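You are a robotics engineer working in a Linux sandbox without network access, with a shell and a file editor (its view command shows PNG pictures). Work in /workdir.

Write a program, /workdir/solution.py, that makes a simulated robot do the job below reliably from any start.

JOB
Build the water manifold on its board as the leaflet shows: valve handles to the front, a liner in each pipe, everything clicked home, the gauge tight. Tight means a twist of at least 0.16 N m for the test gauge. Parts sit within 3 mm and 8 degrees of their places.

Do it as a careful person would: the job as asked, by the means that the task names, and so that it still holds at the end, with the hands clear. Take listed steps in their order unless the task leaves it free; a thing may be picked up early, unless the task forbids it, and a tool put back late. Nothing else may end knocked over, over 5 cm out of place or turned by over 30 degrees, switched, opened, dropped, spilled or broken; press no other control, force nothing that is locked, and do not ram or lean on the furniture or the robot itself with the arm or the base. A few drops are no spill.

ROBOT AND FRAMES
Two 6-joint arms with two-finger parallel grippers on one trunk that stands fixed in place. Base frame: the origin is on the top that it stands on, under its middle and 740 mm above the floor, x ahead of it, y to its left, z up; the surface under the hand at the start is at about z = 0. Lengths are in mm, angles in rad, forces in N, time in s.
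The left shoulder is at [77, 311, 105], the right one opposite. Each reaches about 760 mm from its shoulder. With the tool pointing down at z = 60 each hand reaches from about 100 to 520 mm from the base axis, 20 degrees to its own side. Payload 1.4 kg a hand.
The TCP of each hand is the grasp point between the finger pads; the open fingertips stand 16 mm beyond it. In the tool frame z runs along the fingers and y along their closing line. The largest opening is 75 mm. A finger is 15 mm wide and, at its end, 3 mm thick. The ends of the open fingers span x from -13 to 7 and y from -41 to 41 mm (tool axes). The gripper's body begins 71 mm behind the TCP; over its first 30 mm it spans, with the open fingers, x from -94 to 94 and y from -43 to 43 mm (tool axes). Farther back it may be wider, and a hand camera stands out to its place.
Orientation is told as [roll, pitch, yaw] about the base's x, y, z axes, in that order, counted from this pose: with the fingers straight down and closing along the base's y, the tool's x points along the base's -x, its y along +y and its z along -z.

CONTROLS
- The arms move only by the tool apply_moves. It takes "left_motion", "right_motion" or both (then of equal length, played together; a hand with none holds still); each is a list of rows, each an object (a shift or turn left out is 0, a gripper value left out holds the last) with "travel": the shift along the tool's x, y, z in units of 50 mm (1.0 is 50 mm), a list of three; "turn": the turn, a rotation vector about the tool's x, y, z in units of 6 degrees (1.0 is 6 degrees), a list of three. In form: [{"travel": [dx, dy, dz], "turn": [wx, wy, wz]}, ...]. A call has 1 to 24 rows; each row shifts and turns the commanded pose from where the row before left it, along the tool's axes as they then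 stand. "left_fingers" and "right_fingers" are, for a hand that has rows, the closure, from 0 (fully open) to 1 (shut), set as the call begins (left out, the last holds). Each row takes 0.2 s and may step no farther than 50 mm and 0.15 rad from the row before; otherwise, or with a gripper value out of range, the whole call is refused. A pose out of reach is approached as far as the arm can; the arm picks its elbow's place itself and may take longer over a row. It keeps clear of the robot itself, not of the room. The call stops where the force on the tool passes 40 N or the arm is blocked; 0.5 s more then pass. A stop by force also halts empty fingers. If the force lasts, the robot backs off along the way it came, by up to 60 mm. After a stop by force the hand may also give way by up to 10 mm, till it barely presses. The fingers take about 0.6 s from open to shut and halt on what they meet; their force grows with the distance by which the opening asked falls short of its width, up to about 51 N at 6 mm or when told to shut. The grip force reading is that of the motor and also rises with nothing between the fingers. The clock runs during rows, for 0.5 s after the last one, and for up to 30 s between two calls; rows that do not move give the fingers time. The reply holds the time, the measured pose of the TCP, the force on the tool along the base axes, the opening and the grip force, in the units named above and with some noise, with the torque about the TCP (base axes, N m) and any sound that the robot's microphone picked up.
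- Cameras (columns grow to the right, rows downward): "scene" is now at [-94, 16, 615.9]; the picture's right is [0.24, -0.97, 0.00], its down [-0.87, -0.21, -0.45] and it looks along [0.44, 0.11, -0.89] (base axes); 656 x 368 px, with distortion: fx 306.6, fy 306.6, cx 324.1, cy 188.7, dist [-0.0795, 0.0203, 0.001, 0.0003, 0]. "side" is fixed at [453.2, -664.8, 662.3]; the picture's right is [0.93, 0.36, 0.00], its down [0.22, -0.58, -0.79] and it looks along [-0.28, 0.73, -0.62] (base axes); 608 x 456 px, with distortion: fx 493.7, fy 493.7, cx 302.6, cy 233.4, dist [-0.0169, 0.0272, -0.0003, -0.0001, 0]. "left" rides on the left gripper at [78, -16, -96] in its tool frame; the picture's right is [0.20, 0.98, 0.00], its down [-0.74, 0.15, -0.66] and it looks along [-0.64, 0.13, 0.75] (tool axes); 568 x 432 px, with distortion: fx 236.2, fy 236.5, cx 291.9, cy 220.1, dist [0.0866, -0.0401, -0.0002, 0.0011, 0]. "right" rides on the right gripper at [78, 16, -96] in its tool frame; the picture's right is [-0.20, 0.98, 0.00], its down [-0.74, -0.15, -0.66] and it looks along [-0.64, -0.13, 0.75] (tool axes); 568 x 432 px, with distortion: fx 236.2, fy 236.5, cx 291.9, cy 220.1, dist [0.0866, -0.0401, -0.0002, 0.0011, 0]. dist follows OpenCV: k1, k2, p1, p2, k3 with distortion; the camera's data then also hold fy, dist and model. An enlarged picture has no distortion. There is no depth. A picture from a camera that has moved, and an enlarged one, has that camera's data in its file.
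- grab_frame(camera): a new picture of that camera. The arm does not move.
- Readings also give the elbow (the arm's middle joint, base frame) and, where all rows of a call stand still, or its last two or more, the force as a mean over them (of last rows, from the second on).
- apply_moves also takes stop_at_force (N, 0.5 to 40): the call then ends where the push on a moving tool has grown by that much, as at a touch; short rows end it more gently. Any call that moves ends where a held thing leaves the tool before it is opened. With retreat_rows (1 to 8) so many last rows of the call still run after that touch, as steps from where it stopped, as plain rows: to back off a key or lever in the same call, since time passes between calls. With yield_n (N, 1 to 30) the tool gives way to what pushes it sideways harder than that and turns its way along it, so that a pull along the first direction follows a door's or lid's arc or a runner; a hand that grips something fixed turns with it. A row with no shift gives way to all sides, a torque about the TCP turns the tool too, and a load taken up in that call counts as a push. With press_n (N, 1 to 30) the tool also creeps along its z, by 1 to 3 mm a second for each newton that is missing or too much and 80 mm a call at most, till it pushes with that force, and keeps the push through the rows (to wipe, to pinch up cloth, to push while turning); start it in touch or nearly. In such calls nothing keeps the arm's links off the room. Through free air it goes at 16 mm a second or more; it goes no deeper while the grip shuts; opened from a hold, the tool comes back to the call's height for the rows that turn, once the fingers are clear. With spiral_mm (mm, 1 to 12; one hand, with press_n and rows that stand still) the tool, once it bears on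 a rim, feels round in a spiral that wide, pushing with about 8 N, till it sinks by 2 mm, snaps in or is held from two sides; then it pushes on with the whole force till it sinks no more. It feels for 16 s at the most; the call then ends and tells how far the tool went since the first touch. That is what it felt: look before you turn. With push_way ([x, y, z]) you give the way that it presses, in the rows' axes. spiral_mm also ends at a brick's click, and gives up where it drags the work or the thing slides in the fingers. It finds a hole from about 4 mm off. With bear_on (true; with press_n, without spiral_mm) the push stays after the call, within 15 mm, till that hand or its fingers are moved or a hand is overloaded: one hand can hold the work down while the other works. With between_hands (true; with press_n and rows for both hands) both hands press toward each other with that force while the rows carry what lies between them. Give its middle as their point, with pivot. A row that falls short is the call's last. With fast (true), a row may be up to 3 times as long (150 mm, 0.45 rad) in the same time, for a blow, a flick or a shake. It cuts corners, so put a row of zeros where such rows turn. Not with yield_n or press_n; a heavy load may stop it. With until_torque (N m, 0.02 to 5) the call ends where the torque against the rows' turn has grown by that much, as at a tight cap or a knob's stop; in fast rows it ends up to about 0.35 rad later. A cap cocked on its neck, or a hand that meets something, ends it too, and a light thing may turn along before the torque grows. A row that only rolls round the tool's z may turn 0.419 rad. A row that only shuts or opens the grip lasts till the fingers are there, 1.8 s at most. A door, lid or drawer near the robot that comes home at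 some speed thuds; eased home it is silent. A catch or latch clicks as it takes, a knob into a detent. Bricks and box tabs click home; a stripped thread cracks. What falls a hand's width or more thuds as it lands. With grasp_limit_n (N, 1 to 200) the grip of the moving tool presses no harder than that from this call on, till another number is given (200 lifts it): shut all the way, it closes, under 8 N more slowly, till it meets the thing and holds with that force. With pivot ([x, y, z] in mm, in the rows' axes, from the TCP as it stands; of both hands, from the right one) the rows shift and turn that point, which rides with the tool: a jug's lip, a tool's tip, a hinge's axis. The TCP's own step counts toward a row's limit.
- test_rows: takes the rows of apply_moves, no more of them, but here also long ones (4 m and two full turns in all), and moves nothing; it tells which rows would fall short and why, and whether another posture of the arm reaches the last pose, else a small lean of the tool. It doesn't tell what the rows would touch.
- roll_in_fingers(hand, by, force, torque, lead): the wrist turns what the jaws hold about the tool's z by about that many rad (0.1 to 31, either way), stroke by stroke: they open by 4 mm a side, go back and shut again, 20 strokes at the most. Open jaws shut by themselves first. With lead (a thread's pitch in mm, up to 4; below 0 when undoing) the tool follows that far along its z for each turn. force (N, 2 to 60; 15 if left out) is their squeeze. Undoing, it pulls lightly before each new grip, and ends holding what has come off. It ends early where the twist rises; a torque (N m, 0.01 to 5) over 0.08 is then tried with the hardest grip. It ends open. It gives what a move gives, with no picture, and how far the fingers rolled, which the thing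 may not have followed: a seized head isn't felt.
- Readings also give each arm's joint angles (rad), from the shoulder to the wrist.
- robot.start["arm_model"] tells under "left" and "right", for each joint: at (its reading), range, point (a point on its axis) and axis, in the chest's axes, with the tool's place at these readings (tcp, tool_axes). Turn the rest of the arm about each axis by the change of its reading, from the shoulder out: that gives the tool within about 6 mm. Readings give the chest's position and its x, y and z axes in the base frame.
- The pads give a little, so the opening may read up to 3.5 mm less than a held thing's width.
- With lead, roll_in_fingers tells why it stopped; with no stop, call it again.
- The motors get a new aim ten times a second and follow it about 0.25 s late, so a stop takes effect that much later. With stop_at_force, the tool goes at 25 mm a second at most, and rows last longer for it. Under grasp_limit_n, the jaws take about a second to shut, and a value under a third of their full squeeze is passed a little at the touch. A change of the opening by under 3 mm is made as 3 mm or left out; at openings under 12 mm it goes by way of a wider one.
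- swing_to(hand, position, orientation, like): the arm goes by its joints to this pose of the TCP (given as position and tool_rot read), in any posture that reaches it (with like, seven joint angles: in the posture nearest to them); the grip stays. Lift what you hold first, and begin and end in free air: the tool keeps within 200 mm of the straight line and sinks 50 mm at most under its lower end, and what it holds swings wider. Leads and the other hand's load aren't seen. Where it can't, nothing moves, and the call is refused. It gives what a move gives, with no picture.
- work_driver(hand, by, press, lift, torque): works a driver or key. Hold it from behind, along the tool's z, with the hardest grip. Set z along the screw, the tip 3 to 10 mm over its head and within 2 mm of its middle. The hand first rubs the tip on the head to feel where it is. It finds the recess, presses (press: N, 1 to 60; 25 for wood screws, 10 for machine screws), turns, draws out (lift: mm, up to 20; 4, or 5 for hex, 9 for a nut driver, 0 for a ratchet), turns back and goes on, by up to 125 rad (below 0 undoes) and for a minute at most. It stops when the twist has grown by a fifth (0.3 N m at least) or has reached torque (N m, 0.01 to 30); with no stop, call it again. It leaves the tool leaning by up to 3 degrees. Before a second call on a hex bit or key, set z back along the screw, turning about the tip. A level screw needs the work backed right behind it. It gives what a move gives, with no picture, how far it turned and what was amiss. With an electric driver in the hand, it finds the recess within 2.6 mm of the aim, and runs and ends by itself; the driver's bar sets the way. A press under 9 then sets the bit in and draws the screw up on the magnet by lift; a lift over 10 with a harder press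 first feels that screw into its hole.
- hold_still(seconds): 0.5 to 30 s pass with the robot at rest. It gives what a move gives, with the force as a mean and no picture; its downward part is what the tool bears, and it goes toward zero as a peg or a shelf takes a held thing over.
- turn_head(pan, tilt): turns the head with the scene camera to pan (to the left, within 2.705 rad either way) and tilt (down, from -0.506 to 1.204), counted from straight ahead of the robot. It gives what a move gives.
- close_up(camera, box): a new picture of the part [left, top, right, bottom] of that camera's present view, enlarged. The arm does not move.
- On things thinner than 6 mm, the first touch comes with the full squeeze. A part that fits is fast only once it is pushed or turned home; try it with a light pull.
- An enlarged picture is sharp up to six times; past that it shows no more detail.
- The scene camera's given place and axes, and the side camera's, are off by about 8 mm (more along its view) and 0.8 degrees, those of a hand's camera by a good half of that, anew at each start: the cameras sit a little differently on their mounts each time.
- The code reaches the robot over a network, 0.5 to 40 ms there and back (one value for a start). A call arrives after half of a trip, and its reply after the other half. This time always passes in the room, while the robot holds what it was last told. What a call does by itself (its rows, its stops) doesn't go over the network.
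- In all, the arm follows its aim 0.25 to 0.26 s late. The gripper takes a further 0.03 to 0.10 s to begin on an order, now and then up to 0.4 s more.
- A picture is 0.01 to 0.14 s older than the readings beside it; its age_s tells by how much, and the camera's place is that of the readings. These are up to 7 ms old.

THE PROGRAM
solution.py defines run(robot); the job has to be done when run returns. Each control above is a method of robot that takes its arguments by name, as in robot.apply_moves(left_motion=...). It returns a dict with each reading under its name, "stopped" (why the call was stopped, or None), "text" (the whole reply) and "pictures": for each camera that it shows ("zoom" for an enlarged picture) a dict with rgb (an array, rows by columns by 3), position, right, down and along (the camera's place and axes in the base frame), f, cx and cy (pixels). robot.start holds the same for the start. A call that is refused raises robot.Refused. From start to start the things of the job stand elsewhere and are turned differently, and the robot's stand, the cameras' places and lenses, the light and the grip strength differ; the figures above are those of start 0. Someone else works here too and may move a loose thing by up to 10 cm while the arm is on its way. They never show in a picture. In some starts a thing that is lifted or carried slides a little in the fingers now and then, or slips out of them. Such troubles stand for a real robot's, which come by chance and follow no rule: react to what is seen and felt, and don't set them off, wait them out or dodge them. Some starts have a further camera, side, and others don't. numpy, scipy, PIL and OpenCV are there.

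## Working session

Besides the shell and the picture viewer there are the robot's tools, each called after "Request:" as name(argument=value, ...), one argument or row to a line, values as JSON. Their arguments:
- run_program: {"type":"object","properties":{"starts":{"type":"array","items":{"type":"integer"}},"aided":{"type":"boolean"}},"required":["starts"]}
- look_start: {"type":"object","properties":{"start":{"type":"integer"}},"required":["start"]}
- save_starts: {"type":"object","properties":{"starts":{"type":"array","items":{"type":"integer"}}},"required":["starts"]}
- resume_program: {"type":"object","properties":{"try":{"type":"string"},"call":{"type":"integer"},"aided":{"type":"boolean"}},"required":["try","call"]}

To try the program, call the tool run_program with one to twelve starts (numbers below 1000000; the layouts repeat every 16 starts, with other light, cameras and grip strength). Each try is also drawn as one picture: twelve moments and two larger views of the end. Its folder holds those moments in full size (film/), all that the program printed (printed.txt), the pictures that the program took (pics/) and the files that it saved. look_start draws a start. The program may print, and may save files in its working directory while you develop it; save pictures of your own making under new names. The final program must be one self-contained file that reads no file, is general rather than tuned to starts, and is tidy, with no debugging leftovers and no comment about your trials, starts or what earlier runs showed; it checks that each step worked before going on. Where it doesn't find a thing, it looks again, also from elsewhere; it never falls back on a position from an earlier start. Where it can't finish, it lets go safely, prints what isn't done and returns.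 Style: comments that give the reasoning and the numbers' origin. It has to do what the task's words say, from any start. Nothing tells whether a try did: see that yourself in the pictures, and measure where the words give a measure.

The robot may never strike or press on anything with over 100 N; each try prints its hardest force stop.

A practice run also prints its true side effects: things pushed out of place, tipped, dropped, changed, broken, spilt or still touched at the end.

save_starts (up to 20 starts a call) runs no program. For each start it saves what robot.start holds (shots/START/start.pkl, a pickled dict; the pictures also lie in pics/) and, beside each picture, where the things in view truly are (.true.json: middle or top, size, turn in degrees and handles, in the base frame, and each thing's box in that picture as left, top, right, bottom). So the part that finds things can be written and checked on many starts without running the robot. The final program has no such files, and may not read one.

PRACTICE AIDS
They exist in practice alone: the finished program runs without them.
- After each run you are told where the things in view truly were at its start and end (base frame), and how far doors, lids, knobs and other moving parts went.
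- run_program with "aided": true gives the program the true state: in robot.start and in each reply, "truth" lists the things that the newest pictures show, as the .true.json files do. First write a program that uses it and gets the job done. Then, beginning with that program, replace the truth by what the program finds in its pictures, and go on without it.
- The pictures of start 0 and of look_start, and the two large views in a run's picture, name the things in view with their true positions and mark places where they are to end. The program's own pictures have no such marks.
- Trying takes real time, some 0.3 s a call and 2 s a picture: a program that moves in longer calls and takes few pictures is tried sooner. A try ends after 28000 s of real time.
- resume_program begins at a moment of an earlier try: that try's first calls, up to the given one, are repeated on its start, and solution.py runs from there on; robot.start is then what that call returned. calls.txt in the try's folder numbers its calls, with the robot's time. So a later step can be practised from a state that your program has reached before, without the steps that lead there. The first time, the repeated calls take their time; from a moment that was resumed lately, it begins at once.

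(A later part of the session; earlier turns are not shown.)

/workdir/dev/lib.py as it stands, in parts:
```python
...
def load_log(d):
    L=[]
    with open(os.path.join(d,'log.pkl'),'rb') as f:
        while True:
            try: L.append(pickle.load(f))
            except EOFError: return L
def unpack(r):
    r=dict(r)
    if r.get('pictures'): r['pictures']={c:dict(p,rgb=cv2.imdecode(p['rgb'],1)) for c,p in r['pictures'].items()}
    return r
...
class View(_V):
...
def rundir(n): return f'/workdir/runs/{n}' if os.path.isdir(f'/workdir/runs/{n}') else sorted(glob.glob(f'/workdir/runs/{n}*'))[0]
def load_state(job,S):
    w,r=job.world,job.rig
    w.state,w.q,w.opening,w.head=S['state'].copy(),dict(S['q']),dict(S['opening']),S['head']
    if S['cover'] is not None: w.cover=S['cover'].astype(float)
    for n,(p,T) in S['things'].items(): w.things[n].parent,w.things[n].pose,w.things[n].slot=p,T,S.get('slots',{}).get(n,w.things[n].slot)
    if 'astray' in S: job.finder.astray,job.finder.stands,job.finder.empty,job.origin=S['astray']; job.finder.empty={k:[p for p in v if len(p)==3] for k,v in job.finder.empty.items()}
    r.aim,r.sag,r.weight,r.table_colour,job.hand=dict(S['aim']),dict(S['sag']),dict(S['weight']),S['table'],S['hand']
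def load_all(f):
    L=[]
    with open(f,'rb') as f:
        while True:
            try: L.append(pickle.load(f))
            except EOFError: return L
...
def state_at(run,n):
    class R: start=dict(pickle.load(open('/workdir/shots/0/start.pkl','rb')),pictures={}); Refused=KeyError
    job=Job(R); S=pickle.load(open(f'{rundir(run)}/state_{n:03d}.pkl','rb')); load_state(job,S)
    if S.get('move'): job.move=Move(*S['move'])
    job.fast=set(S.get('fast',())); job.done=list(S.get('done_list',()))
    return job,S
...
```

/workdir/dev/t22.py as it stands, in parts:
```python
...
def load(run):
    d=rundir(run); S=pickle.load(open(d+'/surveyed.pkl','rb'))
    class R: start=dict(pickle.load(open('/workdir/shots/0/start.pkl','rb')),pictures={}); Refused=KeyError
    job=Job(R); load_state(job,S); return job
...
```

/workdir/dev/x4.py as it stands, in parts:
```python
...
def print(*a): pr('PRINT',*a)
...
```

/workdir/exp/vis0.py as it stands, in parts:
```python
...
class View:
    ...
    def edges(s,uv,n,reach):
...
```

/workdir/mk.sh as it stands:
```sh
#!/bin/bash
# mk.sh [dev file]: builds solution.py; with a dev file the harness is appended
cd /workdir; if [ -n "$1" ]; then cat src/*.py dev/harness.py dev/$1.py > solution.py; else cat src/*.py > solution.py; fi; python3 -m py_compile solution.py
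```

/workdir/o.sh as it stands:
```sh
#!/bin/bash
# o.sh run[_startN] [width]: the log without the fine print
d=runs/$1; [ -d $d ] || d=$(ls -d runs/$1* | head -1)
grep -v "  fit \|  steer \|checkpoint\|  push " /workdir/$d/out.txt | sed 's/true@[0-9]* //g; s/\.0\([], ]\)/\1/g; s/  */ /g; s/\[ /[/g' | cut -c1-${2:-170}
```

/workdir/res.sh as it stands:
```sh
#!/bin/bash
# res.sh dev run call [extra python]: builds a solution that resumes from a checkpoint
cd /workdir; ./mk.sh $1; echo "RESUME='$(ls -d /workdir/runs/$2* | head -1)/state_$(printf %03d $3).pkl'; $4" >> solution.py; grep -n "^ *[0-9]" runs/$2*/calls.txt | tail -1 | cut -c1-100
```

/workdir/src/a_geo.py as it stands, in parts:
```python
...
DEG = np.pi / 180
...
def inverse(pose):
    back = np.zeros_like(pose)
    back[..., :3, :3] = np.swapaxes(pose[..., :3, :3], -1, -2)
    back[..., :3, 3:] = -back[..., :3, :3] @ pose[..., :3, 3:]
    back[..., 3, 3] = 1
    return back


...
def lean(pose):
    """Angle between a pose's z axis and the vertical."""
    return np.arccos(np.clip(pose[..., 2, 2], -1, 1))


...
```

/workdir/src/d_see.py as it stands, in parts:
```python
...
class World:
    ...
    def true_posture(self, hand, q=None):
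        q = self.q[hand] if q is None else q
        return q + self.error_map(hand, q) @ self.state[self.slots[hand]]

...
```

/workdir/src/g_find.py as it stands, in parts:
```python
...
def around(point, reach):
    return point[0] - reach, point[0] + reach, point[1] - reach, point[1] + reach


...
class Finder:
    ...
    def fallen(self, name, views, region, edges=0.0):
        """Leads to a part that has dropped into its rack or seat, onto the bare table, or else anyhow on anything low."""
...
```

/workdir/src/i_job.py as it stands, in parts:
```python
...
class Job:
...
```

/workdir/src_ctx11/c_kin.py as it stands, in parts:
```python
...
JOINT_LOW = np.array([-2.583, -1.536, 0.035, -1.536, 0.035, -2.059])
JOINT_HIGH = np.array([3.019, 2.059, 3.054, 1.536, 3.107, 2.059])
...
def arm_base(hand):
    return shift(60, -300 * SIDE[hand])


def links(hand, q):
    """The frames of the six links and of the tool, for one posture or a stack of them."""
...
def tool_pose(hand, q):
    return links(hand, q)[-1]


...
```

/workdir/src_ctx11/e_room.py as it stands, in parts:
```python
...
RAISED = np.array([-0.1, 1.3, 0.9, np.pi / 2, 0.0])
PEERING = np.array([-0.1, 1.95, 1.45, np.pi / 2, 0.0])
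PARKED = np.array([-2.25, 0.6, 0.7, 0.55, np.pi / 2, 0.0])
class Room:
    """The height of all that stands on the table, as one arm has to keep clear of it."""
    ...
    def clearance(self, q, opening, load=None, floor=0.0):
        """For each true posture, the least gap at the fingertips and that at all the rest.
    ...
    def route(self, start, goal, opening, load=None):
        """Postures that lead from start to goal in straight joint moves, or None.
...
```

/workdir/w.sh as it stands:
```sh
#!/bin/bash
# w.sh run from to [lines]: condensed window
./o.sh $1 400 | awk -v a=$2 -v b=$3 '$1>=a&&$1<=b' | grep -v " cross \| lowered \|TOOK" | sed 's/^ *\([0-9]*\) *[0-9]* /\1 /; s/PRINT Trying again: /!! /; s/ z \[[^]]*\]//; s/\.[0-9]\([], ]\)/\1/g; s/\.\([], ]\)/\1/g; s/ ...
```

```bash
cd /workdir && cat > dev/t65.py <<'EOF'
exec(open('/workdir/dev/lib.py').read())
def vat(run,n):
    d=rundir(run); L=load_log(d)
    class R: start=dict(pickle.load(open('/workdir/shots/0/start.pkl','rb')),pictures={}); Refused=KeyError
    job=Job(R); V=[v for v in load_all(d+'/views.pkl') if v[1]==n and v[0]=='before'][0]; S=V[3]; load_state(job,S)
    r=unpack(L[S['i']][2]); p=r['pictures'].get('zoom') or r['pictures'][V[2]]
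    return job,View(V[2],p,job.rig.table_colour[V[2]])
def show(name,leads,k=4):
    return ' | '.join('%.2f %d/%d/%d %s %s t%d'%(l.merit,100*l.match.shown[name],100*l.match.edges[name],100*l.match.colour[name],l.parent[:5],l.place.round().astype(int),lean(l.pose)/DEG) for l in sorted(leads,key=lambda l:-l.merit)[:k])
if __name__=='__main__':
  name='white valve'
  for n,place,r in ((288,(371,342),130),(289,(382,249),24),(291,(381,250),130),(292,(381,250),24),(315,(300,480),130),(316,(300,480),24),(318,(300,480),130),(319,(300,480),24),(341,(360,300),130),(342,(360,300),24)):
    job,view=vat('041_start29',n); t=time.time(); L=job.finder.fallen(name,[view],around(place,r)); print(n,'%.0fs'%(time.time()-t),show(name,L,3))
EOF
export OMP_NUM_THREADS=1; python3 dev/t65.py
```

```text
288 2s 1.77 97/87/65 table [381 250  11] t90 | 1.76 97/87/65 table [384 251  11] t90
289 2s 1.75 97/85/65 table [381 250  12] t90
291 3s 1.82 100/85/86 table [379 249  12] t90 | 1.82 100/85/86 table [381 251  12] t90 | 1.57 100/75/51 table [374 259  11] t90
292 1s 1.80 100/78/94 table [380 250  14] t90
315 3s 1.82 100/79/90 table [302 481  12] t90 | 1.63 100/76/58 table [299 494  12] t90
316 2s 1.83 100/79/94 table [301 479  13] t90 | 1.61 100/75/57 table [298 491  12] t90 | 1.60 100/75/54 table [298 490  12] t90
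318 4s 1.82 100/83/86 table [300 480  13] t90
319 2s 1.78 100/77/93 table [301 479  15] t90 | 1.68 100/77/63 table [298 491  13] t90
341 3s 1.95 100/93/83 table [365 300  33] t0
342 2s 1.89 100/88/83 table [364 300  33] t0 | 1.89 100/87/83 table [364 300  33] t0
```

```bash
cd /workdir && ./res.sh x4 042_start35 63 "LAST=3"
```

```text
2589:2589 5089.2 s apply_moves
```

Request:
resume_program(
  try="042_start35",
  call=63,
  aided=true,
)

```text
start 35: the program ran to its end; ended at 1719 s after 334 calls; force stops 0; side effects: none; picture: runs/044_start35/film.png
truly, at the start (base frame, mm): brass manifold bar middle [385.0, 190.0, 26.0], turned -99.0 degrees; pipe liner middle [285.0, -127.0, 18.0], turned -90.0 degrees; pipe liner middle [285.0, -169.0, 18.0], turned -90.0 degrees; pipe liner middle [285.0, -211.0, 18.0], turned -90.0 degrees; pipe liner middle [285.0, -253.0, 18.0], turned -90.0 degrees; saddle clamp middle [406.0, 471.0, 9.0], turned -104.0 degrees; saddle clamp middle [425.0, 405.0, 9.0], turned -65.0 degrees; test gauge middle [390.0, 565.0, 31.0], turned -90.0 degrees; red ball valve middle [175.0, 423.0, 33.0], turned -70.0 degrees; blue ball valve middle [241.0, 544.0, 33.0], turned -58.0 degrees; white ball valve middle [267.0, 380.0, 33.0], turned -74.0 degrees; orange ball valve middle [286.0, 439.0, 33.0], turned -98.0 degrees; red pipe length middle [360.0, -169.0, 48.0], turned -90.0 degrees; blue pipe length middle [360.0, -253.0, 48.0], turned -90.0 degrees; white pipe length middle [360.0, -127.0, 48.0], turned -90.0 degrees; orange pipe length middle [360.0, -211.0, 48.0], turned -90.0 degrees
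truly, at the end (base frame, mm): brass manifold bar middle [255.0, 145.0, 56.0], turned -90.0 degrees; pipe liner middle [285.0, -127.0, 18.0], turned -90.0 degrees; pipe liner middle [285.0, -169.0, 18.0], turned -90.0 degrees; pipe liner middle [285.0, -211.0, 18.0], turned -90.0 degrees; pipe liner middle [285.0, -253.0, 18.0], turned -90.0 degrees; saddle clamp middle [298.0, 372.0, 14.0], turned 171.0 degrees; saddle clamp middle [255.0, 308.0, 65.0], turned -90.0 degrees; test gauge middle [390.0, 565.0, 31.0], turned -90.0 degrees; red ball valve middle [175.0, 423.0, 33.0], turned -70.0 degrees; blue ball valve middle [241.0, 544.0, 33.0], turned -58.0 degrees; white ball valve middle [266.0, 381.0, 33.0], turned -72.0 degrees; orange ball valve middle [286.0, 439.0, 33.0], turned -98.0 degrees; red pipe length middle [360.0, -169.0, 48.0], turned -90.0 degrees; blue pipe length middle [360.0, -253.0, 48.0], turned -90.0 degrees; white pipe length middle [360.0, -127.0, 48.0], turned -90.0 degrees; orange pipe length middle [360.0, -211.0, 48.0], turned -90.0 degrees
```

```bash
cd /workdir && ./w.sh 044 0 900 40 135
```

```text
63 plan first clamp left 0.92 pitch 0 board [298, 372, 14] yaw 171 tilt 162 est [250 309 64]
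67 inspected first clamp False cpu 17
76 looked again first clamp ('table', [404, 396, 23]
76 plan first clamp left 1.36 pitch 162 table [425, 405, 9] yaw -65 tilt 0 est [404 395 22]
80 inspected first clamp ('table', [404, 393, 30]
80 plan first clamp left 9.75 pitch 45 table [425, 405, 9] yaw -65 tilt 0 est [403 393 29]
83 inspected first clamp False cpu 185
91 looked again first clamp ('table', [243, 354, 29]
91 plan first clamp left 1.86 pitch 90 table [298, 372, 14] yaw 171 tilt 162 est [242 353 29]
95 inspected first clamp False cpu 249
112 !! the right arm has no free way.
114 !! the first clamp is not to be found.
121 looked again first clamp ('table', [294, 373, 13]
121 plan first clamp left 2.38 pitch 162 table [298, 372, 14] yaw 171 tilt 162 est [294 373 12]
125 inspected first clamp ('table', [294, 373, 15]
125 plan first clamp left 32.71 pitch 160 table [298, 372, 14] yaw 171 tilt 162 est [293 373 14]
128 inspected first clamp False cpu 523
130 looked again first clamp ('table', [405, 395, 23]
130 plan first clamp left 2.88 pitch 162 table [425, 405, 9] yaw -65 tilt 0 est [404 395 22]
134 inspected first clamp False cpu 654
x2 154 !! the right arm has no free way.
154 POSTPONED first clamp
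154 plan second clamp left 1.93 pitch 0 board [425, 405, 9] yaw -65 tilt 0 est [421 407 8]
157 plan second clamp left 1.12 pitch 0 board [425, 405, 9] yaw -65 tilt 0 est [421 407 8]
164 picked second clamp width 23 
166 sight off [4 1 37 2 -15 -8] [260, -17, 102] yaw -91 tilt 1 est [259 -16 102]
167 >> left hand out of reach, approached as far as the arm can: row 1 (row 1: the arm would meet the other arm; short by 6 mm and 0 ra
167 !! the left arm was stopped.
168 >> left hand out of reach, approached as far as the arm can: row 4 (row 4: the arm would meet the other arm; short by 9 mm and 0.05
168 PRINT While clearing up: the left arm was stopped.
171 sight off [0 1 40 -2 -7 -5] [256, -17, 105] yaw -90 tilt 1 est [255 -16 104]
172 >> left hand out of reach, approached as far as the arm can: row 1 (row 1: the arm would meet the other arm; short by 3 mm and 0 ra
172 !! the left arm was stopped.
173 >> left hand out of reach, approached as far as the arm can: row 5 (row 5: the arm would meet the other arm; short by 9 mm and 0.05
173 PRINT While clearing up: the left arm was stopped.
176 sight off [-0 -4 44 -9 1 -2] [362, 295, 53] yaw -91 tilt 1 est [359 296 52]
x2 187 plan second clamp left 1.05 pitch 0 board [364, 299, 9] yaw -91 tilt 0 est [360 300 8]
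196 picked second clamp width 23 
198 sight off [1 1 40 0 -8 -2] [257, -16, 105] yaw -90 tilt 0 est [256 -15 105]
199 >> left hand out of reach, approached as far as the arm can: row 2 (row 2: the arm would meet the other arm; short by 10 mm and 0 r
```

```bash
cd /workdir && cat > dev/t66.py <<'EOF'
exec(open('/workdir/dev/lib.py').read())
for n in (114,154):
    job,S=state_at('044',n); w=job.world; h='right'
    q=w.true_posture(h); R=Room(w,h); print(n,q,w.q['left'],R.clearance(q[None],w.opening[h],None,66),w.opening[h])
    goal=w.true_posture(h,PARKED); t=time.time(); print(R.route(q,goal,w.opening[h]),time.time()-t)
    for yaw in (0.9,0.6,0.3,0.1,-0.6,-1.1,-1.5,-1.9,-2.25):
        Q=np.array([np.r_[yaw,RAISED],np.r_[yaw,PEERING]]); turret,*_,fl,_=links(h,Q)
        print(yaw,np.array(R.clearance(Q,w.opening[h],None,66)).T.round().ravel(),((inverse(turret)@fl)[:,0,3]-70).round())
    break
EOF
export OMP_NUM_THREADS=1; ls runs/044_start35 | grep state | tr '\n' ' '; python3 dev/t66.py; grep "^ *\(9[5-9]\|1[01][0-9]\) " runs/044_start35/out.txt | grep -v "  fit" | cut -c1-150; sed -n '95,115p' runs/044_start35/calls.txt | tr '\n' ';'
```

```text
state_164.pkl state_196.pkl state_247.pkl state_275.pkl state_283.pkl state_296.pkl state_300.pkl state_304.pkl state_308.pkl state_312.pkl  95  274 inspected first clamp False cpu 249
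112  462 PRINT Trying again: the right arm has no free way.
114  502 PRINT Trying again: the first clamp is not to be found.
95 283.9 s close_up;96 293.6 s apply_moves;97 295.1 s apply_moves;98 300.6 s apply_moves;99 303.4 s apply_moves;100 303.4 s grab_frame;101 335.5 s apply_moves;102 335.6 s grab_frame;103 370.9 s apply_moves;104 375.4 s apply_moves;105 380.4 s apply_moves;106 380.4 s grab_frame;107 397.6 s apply_moves;108 397.7 s grab_frame;109 429.8 s apply_moves;110 429.8 s grab_frame;111 461.9 s apply_moves;112 462.0 s grab_frame;113 497.3 s apply_moves;114 501.5 s apply_moves;115 501.5 s grab_frame;Traceback (most recent call last):
  File "/workdir/dev/t66.py", line 3, in <module>
    job,S=state_at('044',n); w=job.world; h='right'
          ~~~~~~~~^^^^^^^^^
  File "<string>", line 85, in state_at
FileNotFoundError: [Errno 2] No such file or directory: '/workdir/runs/044_start35/state_114.pkl'
```

```bash
cd /workdir && sed -i 's/(114,154)/(164,)/' dev/t66.py; export OMP_NUM_THREADS=1; python3 dev/t66.py; python3 -c "
exec(open('/workdir/dev/lib.py').read()); print(JOINT_LOW,JOINT_HIGH,arm_base('right')[:3,3], arm_base('left')[:3,3])"
```

```text
164 [ 0.955 -0.132  1.972  1.383  1.57   0.035] [-0.315  0.576  1.17   1.358  1.546  0.174] (array([28.]), array([28.])) 74.9
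[array([-0.499, -0.092,  1.541,  1.126,  0.483, -0.025]), array([-2.499,  0.083,  1.018,  0.76 ,  1.536,  0.076]), array([-2.261,  0.62 ,  0.651,  0.507,  1.556, -0.012])] 2.4458720684051514
0.9 [28. 28. 28. 28.] [194. 164.]
0.6 [28. 28. 28. 28.] [194. 164.]
0.3 [28. 28. 28. 28.] [194. 164.]
0.1 [28. 28. 28. 28.] [194. 164.]
-0.6 [ 28.  28.   3. -91.] [194. 164.]
-1.1 [  28.   28. -118.  -91.] [194. 164.]
-1.5 [  28.   28. -118.  -91.] [194. 164.]
-1.9 [  28.   28. -118.  -91.] [194. 164.]
-2.25 [  28.   28. -118.  -91.] [194. 164.]
[-2.583 -1.536  0.035 -1.536  0.035 -2.059] [3.019 2.059 3.054 1.536 3.107 2.059] [  60. -300.    0.] [ 60. 300.   0.]
```

```bash
cd /workdir && cat > dev/t66.py <<'EOF'
exec(open('/workdir/dev/lib.py').read())
job,S=state_at('044',164); w=job.world; h='right'; w.q['left']=PARKED
q=w.true_posture(h); R=Room(w,h); goal=w.true_posture(h,PARKED)
N=[q,np.r_[q[0],RAISED],np.r_[-1.9,RAISED],goal]
for a,b in zip(N,N[1:]):
    Q=np.linspace(a,b,40); g=np.array(R.clearance(Q,75,None,66)); print(g.min(1),g.argmin(1),tool_pose(h,Q[g.min(0).argmin()])[:3,3])
print(tool_pose(h,N[1])[:3,3],tool_pose(h,q)[:3,3],tool_pose(h,goal)[:3,3])
EOF
export OMP_NUM_THREADS=1; python3 dev/t66.py
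```

```text
[28. 28.] [0 0] [ 159.128 -156.996  123.493]
[28. 28.] [0 0] [282.624  14.681 353.085]
[28. 15.] [ 0 35] [-300.317 -774.124  361.956]
[282.624  14.681 353.085] [ 159.128 -156.996  123.493] [-330.426 -776.34   357.067]
```

```bash
cd /workdir && ls && wc -l src/*.py && cat mk.sh res.sh
```

```text
__pycache__
clean_043.py
dev
exp
kin.py
mk.sh
mont.py
o.sh
out.txt
pics
res.sh
runs
s.sh
shots
solution.py
src
src_ctx10
src_ctx11
src_ctx7
src_ctx9
start0
tl.py
tmp_a.png
tmp_b.png
view
w.sh
   263 src/a_geo.py
   241 src/b_models.py
    90 src/c_kin.py
   490 src/d_see.py
   135 src/e_room.py
   190 src/f_rig.py
   444 src/g_find.py
   272 src/h_plan.py
   388 src/i_job.py
  2513 total
#!/bin/bash
# mk.sh [dev file]: builds solution.py; with a dev file the harness is appended
cd /workdir; if [ -n "$1" ]; then cat src/*.py dev/harness.py dev/$1.py > solution.py; else cat src/*.py > solution.py; fi; python3 -m py_compile solution.py
#!/bin/bash
# res.sh dev run call [extra python]: builds a solution that resumes from a checkpoint
cd /workdir; ./mk.sh $1; echo "RESUME='$(ls -d /workdir/runs/$2* | head -1)/state_$(printf %03d $3).pkl'; $4" >> solution.py; grep -n "^ *[0-9]" runs/$2*/calls.txt | tail -1 | cut -c1-100
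```

```bash
cd /workdir && cp -r src src_ctx12 && cat src/e_room.py src/f_rig.py
```

```text
# ---------------------------------------------------------------------------------------------
# Keeping clear of things
# ---------------------------------------------------------------------------------------------

# Postures: raised above everything, and peering down beside the shoulder (both at any turn of the
# shoulder); and leaning out to the back, where the arm hides next to nothing from the head.
RAISED = np.array([-0.1, 1.3, 0.9, np.pi / 2, 0.0])
PEERING = np.array([-0.1, 1.95, 1.45, np.pi / 2, 0.0])
PARKED = np.array([-2.25, 0.6, 0.7, 0.55, np.pi / 2, 0.0])


class Room:
    """The height of all that stands on the table, as one arm has to keep clear of it."""
    CELL = 2.0
    CORNER = np.array([-560.0, -1000.0])
    WIDENINGS = np.array([0, 2, 4, 6, 10, 14, 20, 28])
    LOOSE_TOP = 66.0    # of the tallest loose thing, which someone may have put anywhere

    def __init__(self, world, hand, without=()):
        self.world, self.hand = world, hand
        frames = world.frames()
        solids = [carry(frames[name][0], solid.corners) for name, thing in world.things.items()
                  if name in frames and name not in without and thing.parent not in (hand, *without[1:]) for solid in thing.shape.solids]
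        for arm in set(SIDE) - {hand, *without}:
            poses = links(arm, world.true_posture(arm))
            solids += [carry(poses[link], shape.corners()) for link, shape in world.body[arm]]
        # The head's mast with its foot, and the other shoulder, with the room that the robot keeps round them.
        solids += [56 * circle(12) + [0, 0, 70], np.array([(x, y, 900.0) for x in (-220, 30) for y in (-42, 42)]),
                   70 * circle(12) + arm_base(hand)[:3, 3] * [1, -1, 0] + 220 * UP]
        heights = np.zeros((1000, 600), np.float32)
        for corners in sorted(solids, key=lambda c: c[:, 2].max()):
            outline = cv2.convexHull(np.int32((corners[:, :2] - self.CORNER) / self.CELL * 16))
            cv2.fillConvexPoly(heights, outline, float(corners[:, 2].max()), shift=4)
        # Beyond the job's own area there is the wall ahead, and higher furniture to the sides.
        x, y = (self.CORNER[i] + self.CELL * np.arange(n) for i, n in enumerate(heights.shape[::-1]))
        aside = abs(y - frames['board'][0][1, 3]) > 590
        heights[aside] = np.maximum(heights[aside], 230)
        heights[:, x > 600] = 900
        layers = [heights]
        for more in np.diff(self.WIDENINGS):
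            size = int(2 * more / self.CELL) + 1
            layers.append(cv2.dilate(layers[-1], cv2.getStructuringElement(cv2.MORPH_ELLIPSE, (size, size))))
        self.heights = np.stack(layers, -1).reshape(-1, len(layers))

    def cells(self, points):
        cell = np.clip(np.rint((points[..., :2] - self.CORNER) / self.CELL).astype(int), 0, [599, 999])
        return cell[..., 1] * 600 + cell[..., 0]

    def tops(self, points):
        return self.heights[self.cells(points), 0]

    def gaps(self, points, floor=0.0):
        """How far points are from anything, up to the last widening; below 0 inside it."""
        cell = self.cells(points)
        gaps = np.full(cell.shape, float(self.WIDENINGS[-1]))
        near = points[..., 2] < self.heights[cell, -1] + self.WIDENINGS[-1]
        gaps[near] = np.minimum(points[near][:, 2:] - self.heights[cell[near]], self.WIDENINGS + 1).max(-1)
        return np.minimum(gaps, points[..., 2] - floor)

    def clearance(self, q, opening, load=None, floor=0.0):
        """For each true posture, the least gap at the fingertips and that at all the rest.

        The load is a held shape with its pose in the tool; it counts with the fingertips.
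        """
        poses = links(self.hand, q)
        fingers = np.vstack([self.world.things[f'{self.hand} finger {sign}'].shape.skin(9)
                             + [0, sign * opening / 2, 0] for sign in (-1, 1)])
        tips = fingers[fingers[:, 2] > -16]
        if load:
            tips = np.vstack([tips, carry(load[1], load[0].skin(12))])
        rest = [carry(poses[6], fingers[fingers[:, 2] <= -16])]
        rest += [carry(poses[link], shape.skin(16 if link == 6 else 26))
                 for link, shape in self.world.body[self.hand] if link > 2]
        gaps = self.gaps(np.concatenate(rest, 1), floor).min(1)
        # The hand against its own arm's foot, shoulder and upper arm, taken as rods with round ends.
        # The robot checks this itself, by its readings.
        near = length(poses[6][:, :2, 3] - arm_base(self.hand)[:2, 3]) < 280
        read = links(self.hand, self.world.read_for(self.hand, q[near]))
        guarded = np.vstack([tips, fingers, self.world.guarded[self.hand].skin(14)])
        for link, top, radius in ((0, 105, 35), (1, 48, 46), (1, 264, 38)):
            own = carry(inverse(read[link]) @ read[6], guarded)
            own[..., 2] -= np.clip(own[..., 2], 0, top)
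            gaps[near] = np.minimum(gaps[near], length(own).min(1) - radius)
        for link, shape in self.world.body[self.hand][:2]:
            points = carry(poses[link], shape.skin(26))
            away = length(points[..., :2] - arm_base(self.hand)[:2, 3]) > 95
            gaps = np.minimum(gaps, self.gaps(points).min(1, where=away, initial=99))
        return self.gaps(carry(poses[6], tips), floor).min(1), gaps

    def route(self, start, goal, opening, load=None):
        """Postures that lead from start to goal in straight joint moves, or None.

        A moving arm strays by a centimetre or so, hence 18 mm of room, less only near the ends.
        """
        def gap(q):
            # Rows are poses of the tool, which leave the shoulder's turn open with the wrist right over it.
            turret, *_, flange, _ = links(self.hand, q)
            return np.min([*self.clearance(q, opening, load, self.LOOSE_TOP), (inverse(turret) @ flange)[:, 0, 3] - 70], 0)

        ends = np.array([start, goal])
        end_points, end_gaps = tool_pose(self.hand, ends)[:, :3, 3], gap(ends)

        def free(a, b):
            q = np.linspace(a, b, int(abs(b - a).max() / 0.025) + 2)
            from_ends = length(tool_pose(self.hand, q)[:, None, :3, 3] - end_points)
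            return np.all(gap(q) >= np.minimum(18, (end_gaps - 2.5 + 0.2 * from_ends).min(1)))

        if free(start, goal):
            return [goal]
        random = self.world.random
        for stray in (0.15, 0.3, 0.6, 0.3, 0.6):
            # Leaning the upper arm back and opening the elbow and the wrist all raise the hand.
            nodes = start + np.clip(random.uniform(-0.5, 1.5, (60, 1)), 0, 1) * (goal - start)
            nodes += stray * (random.normal(size=(60, 6)) * 0.6 - np.array([0, 1, 0.5, 0.7, 0, 0]) * random.uniform(0, 2, (60, 1)))
            nodes[:3] = [np.r_[yaw, RAISED] for yaw in (*ends[:, 0], -1.9)]
            nodes = np.vstack([ends, nodes[(joint_room(nodes) > 0.05) & (abs(nodes[:, 4] - np.pi / 2) < 1.3) & (gap(nodes) >= 20)]])
            costs = length((nodes[:, None] - nodes) * [1, 1, 1, 0.6, 0.5, 0.3]) + 0.05
            checked = set()
            for _ in range(80):
                before = dijkstra(costs, indices=1, return_predecessors=True)[1]
                if before[0] < 0:
                    break
                path = [0]
                while path[-1] != 1:
                    path.append(before[path[-1]])
                for leg in zip(path, path[1:]):
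                    if leg not in checked and not free(*nodes[list(leg)]):
                        costs[leg] = costs[leg[::-1]] = 0
                        break
                    checked.add(leg)
                else:
                    return list(nodes[path[1:]])
        return None



# ---------------------------------------------------------------------------------------------
# Driving the arms and the cameras
# ---------------------------------------------------------------------------------------------

class Rig:
    """The robot's controls, in terms of joint postures, kept in step with the world."""
    FRICTION = 0.0045   # rad by which a joint stays behind its aim, measured in slow sweeps

    def __init__(self, robot):
        self.robot, self.world = robot, World()
        self.reply = robot.start
        self.world.note(robot.start)
        self.aim = dict(self.world.q)                       # the posture each arm is told to have
        self.sag = {hand: np.zeros(6) for hand in SIDE}     # how far it stays from that, beyond friction
        self.weight = dict.fromkeys(SIDE, 0.0)              # of what it carries
        self.stopped = set()                                # the arms whose aim is only roughly known
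        self.snaps = 0                                      # how often a part was heard to go home
        self.popped = False                                 # whether one was heard to come loose again
        # Most of each first picture is the grey table, which gives the camera's white balance.
        # The lower part of a hand's picture shows the gripper.
        self.table_colour = {camera: np.median(picture['rgb'][:260 if camera in SIDE else None].reshape(-1, 3), 0)
                             for camera, picture in robot.start['pictures'].items()}
        self.lenses = {camera: Lens(picture) for camera, picture in robot.start['pictures'].items()}

    def call(self, control, **arguments):
        reply = getattr(self.robot, control)(**arguments)
        if 'left_position' in reply:
            self.reply = reply
            self.world.note(reply)
            heard = ' '.join(line for line in reply['text'].splitlines() if line.startswith('heard'))
            self.snaps += 'snap' in heard or 'click' in heard
            self.popped |= 'pop' in heard
            for name, thing in self.world.things.items():
                if thing.slot and thing.parent in SIDE and (
                        self.world.opening[thing.parent] < 6 or 'left the tool' in (reply['stopped'] or '')):
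                    self.lose_aim(thing.parent)
                    self.weight[thing.parent], thing.parent = 0.0, None
                    raise Slip(f'the {name} slipped out of the fingers')
        return reply

    def lose_aim(self, hand):
        """After a stop, the arm is aimed at about where it is."""
        self.aim[hand], self.sag[hand] = self.world.q[hand], np.zeros(6)
        self.stopped.add(hand)

    def find_aim(self, hand):
        """Rows count from the aim, so it has to be known exactly: a swing to the present pose sets it."""
        self.stopped.discard(hand)
        q, reply = self.world.q[hand], self.reply
        self.call('swing_to', hand=hand, position=list(reply[hand + '_position']),
                  orientation=list(reply[hand + '_tool_rot']), like=list(reply[hand + '_joint angles']))
        self.aim[hand], self.sag[hand] = q, np.zeros(6)

    def play(self, hand, postures, opening=None, **options):
        """Sends these postures as rows, split where a step is too long. Tells whether all ran."""
        if opening is not None:
            options[hand + '_fingers'] = float(np.clip(1 - opening / 75, 0, 1))
        rows, aims, last = [], [], self.aim[hand]
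        for q in np.clip(postures, JOINT_LOW, JOINT_HIGH):
            step = as_six(inverse(tool_pose(hand, last)) @ tool_pose(hand, q))
            parts = int(max(length(step[:3]) / 46, length(step[3:]) / 0.142)) + 1
            for aim in np.linspace(last, q, parts + 1)[1:]:
                step = as_six(inverse(tool_pose(hand, last)) @ tool_pose(hand, aim))
                rows.append({'travel': (step[:3] / 50).tolist(), 'turn': (step[3:] / (6 * DEG)).tolist()})
                aims.append(aim)
                last = aim
        for first in range(0, len(rows), 24):
            reply = self.call('apply_moves', **{hand + '_motion': rows[first:first + 24]}, **options)
            self.aim[hand] = aims[first:first + 24][-1]
            if reply['stopped'] or 'out of reach' in reply['text']:
                self.lose_aim(hand)
                return False
        return True

    def leg(self, hand, a, b, pace):
        """Rows for a straight joint move that eases in and out, at most `pace` mm a row."""
        poses = tool_pose(hand, np.linspace(a, b, 12))
        steps = np.array([as_six(step) for step in inverse(poses[:-1]) @ poses[1:]])
        rate = 11 * max(length(steps[:, :3]).max() / pace, length(steps[:, 3:]).max() / 0.14)
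        speeds = np.r_[0.4, np.ones(max(0, int(np.ceil(rate - 0.8)))), 0.4]
        return list(a + np.outer(np.cumsum(speeds) / speeds.sum(), b - a))

    def glide(self, hand, postures, pace=44, opening=None):
        rows, last = [], self.aim[hand]
        for q in postures:
            rows += self.leg(hand, last, q, pace)
            last = q
        return self.play(hand, rows + [last], opening)

    def lead(self, hand, q, push=0.0):
        """The aim that holds a posture, with the load, and with a push straight down."""
        return q + self.sag[hand] + give(hand, self.world.true_posture(hand, q), (self.weight[hand] - push) * UP)

    def travel(self, hand, goal, opening=None, load=None):
        """Goes round all obstacles to a true posture."""
        world = self.world
        if hand in self.stopped:
            self.find_aim(hand)
        route = Room(world, hand).route(world.true_posture(hand), goal, opening or world.opening[hand], load)
        if route is None:
            raise Trouble(f'the {hand} arm has no free way')
        self.sag[hand] = np.clip(self.sag[hand], -0.015, 0.015)
        aims = [self.lead(hand, world.read_for(hand, q)) for q in route]
        if not self.glide(hand, aims, 32 if load else 44, None if load else opening):
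            raise Trouble(f'the {hand} arm was stopped on its way')

    def park(self, hand, stance=PARKED):
        if abs(self.aim[hand] - stance).max() > 0.1:
            if 'board' in self.world.frames():
                self.travel(hand, self.world.true_posture(hand, stance))
            else:
                self.glide(hand, [np.r_[yaw, RAISED] for yaw in (self.aim[hand][0], -1.9)] + [PARKED])

    def reach(self, hand, poses):
        true = posture(hand, poses)
        if np.isnan(true).any():
            raise Trouble(f'the {hand} arm does not reach there')
        return true

    def postures(self, hand, poses):
        """The readings at which the tool truly has these poses."""
        return self.world.read_for(hand, self.reach(hand, poses))

    def follow(self, hand, poses, push=0.0):
        """Takes the tool through true poses, each joint aimed ahead by its friction. Returns their lag."""
        path = self.postures(hand, poses)
        ways = path - np.vstack([self.world.q[hand]] * 3 + [path])[:-3]
        if not self.play(hand, self.lead(hand, path, push) + self.FRICTION * np.clip(ways / 0.004, -1, 1)):
            raise Trouble(f'the {hand} arm was stopped')
        return path[-1] - self.world.q[hand]

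    def steer(self, hand, pose, pace=15, free=True):
        """Moves the tool in a straight line. In free air, what it misses by is learned as sag."""
        before, start = self.world.q[hand], self.world.pose(hand)
        step = as_six(inverse(start) @ pose)
        n = int(max(length(step[:3]) / pace, length(step[3:]) / 0.1)) + 1
        shares = np.r_[np.arange(1, n), n - 0.3, n] / n if n > 1 else [1.0]
        lag = self.follow(hand, np.array([start @ nudge(step * share) for share in shares]))
        if free:
            self.sag[hand] += np.where(abs(self.world.q[hand] - before) > 0.005, 0.7, 0.3) * lag

    def servo(self, hand, pose, within, points=np.zeros((1, 3)), pace=15):
        """Steers until these points of the tool are so near their places sideways, and nearly so in height."""
        for _ in range(5):
            self.steer(hand, pose, pace)
            miss = carry(self.world.pose(hand), points) - carry(pose, points)
            if length(miss[:, :2]).max() < within and abs(miss[:, 2]).max() < 1 + within:
                break
        return miss

    def set_fingers(self, hand, opening, squeeze=200):
        self.play(hand, [self.aim[hand]], opening, grasp_limit_n=squeeze)
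        return self.world.opening[hand]

    def press(self, hand, pose, snaps):
        """Pushes down toward a pose in steps of 5 N till more snaps than so many are heard, and eases off."""
        q, push = self.postures(hand, pose), 0
        # The robot itself stops at a reading of 40 N, so the last steps are smaller.
        while self.snaps <= snaps and push < 60 and length(self.reply[hand + '_force']) < 38.5:
            step = 5 if length(self.reply[hand + '_force']) < 32 else 2
            push += step
            if not self.play(hand, [self.lead(hand, q, push - step / 2), self.lead(hand, q, push)]):
                return
        self.play(hand, [self.lead(hand, q, rest) for rest in np.linspace(push, 1.5, 5)[1:]])

    def view(self, camera, picture=None):
        """A new picture, or the given one, ready for matching."""
        picture = picture or self.call('grab_frame', camera=camera)['pictures'][camera]
        self.world.age()
        if camera == 'scene':
            axes, _, back = np.linalg.svd(np.array([picture['right'], picture['down'], picture['along']], float).T)
            self.world.head = shift(*picture['position'])
            self.world.head[:3, :3] = axes @ back
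        return View(camera, picture, self.table_colour[camera])

    def box(self, camera, points):
        """The part of a camera's view in which these points lie."""
        lens = self.lenses[camera]
        pixels = lens.pixels(carry(inverse(self.world.pose(camera + ' camera')), points))
        low, high = np.clip(pixels.min(0), 0, lens.size), np.clip(pixels.max(0), 0, lens.size)
        half = lens.size / 2 * np.clip(((high - low) / lens.size).max(), 1 / 6, 1)
        middle = np.clip((low + high) / 2, half, lens.size - half)
        return np.r_[middle - half, middle + half].tolist()

    def enlarged(self, camera, box):
        reply = self.call('close_up', camera=camera, box=box)
        self.world.age()
        return View(camera, reply['pictures']['zoom'], self.table_colour[camera])
```

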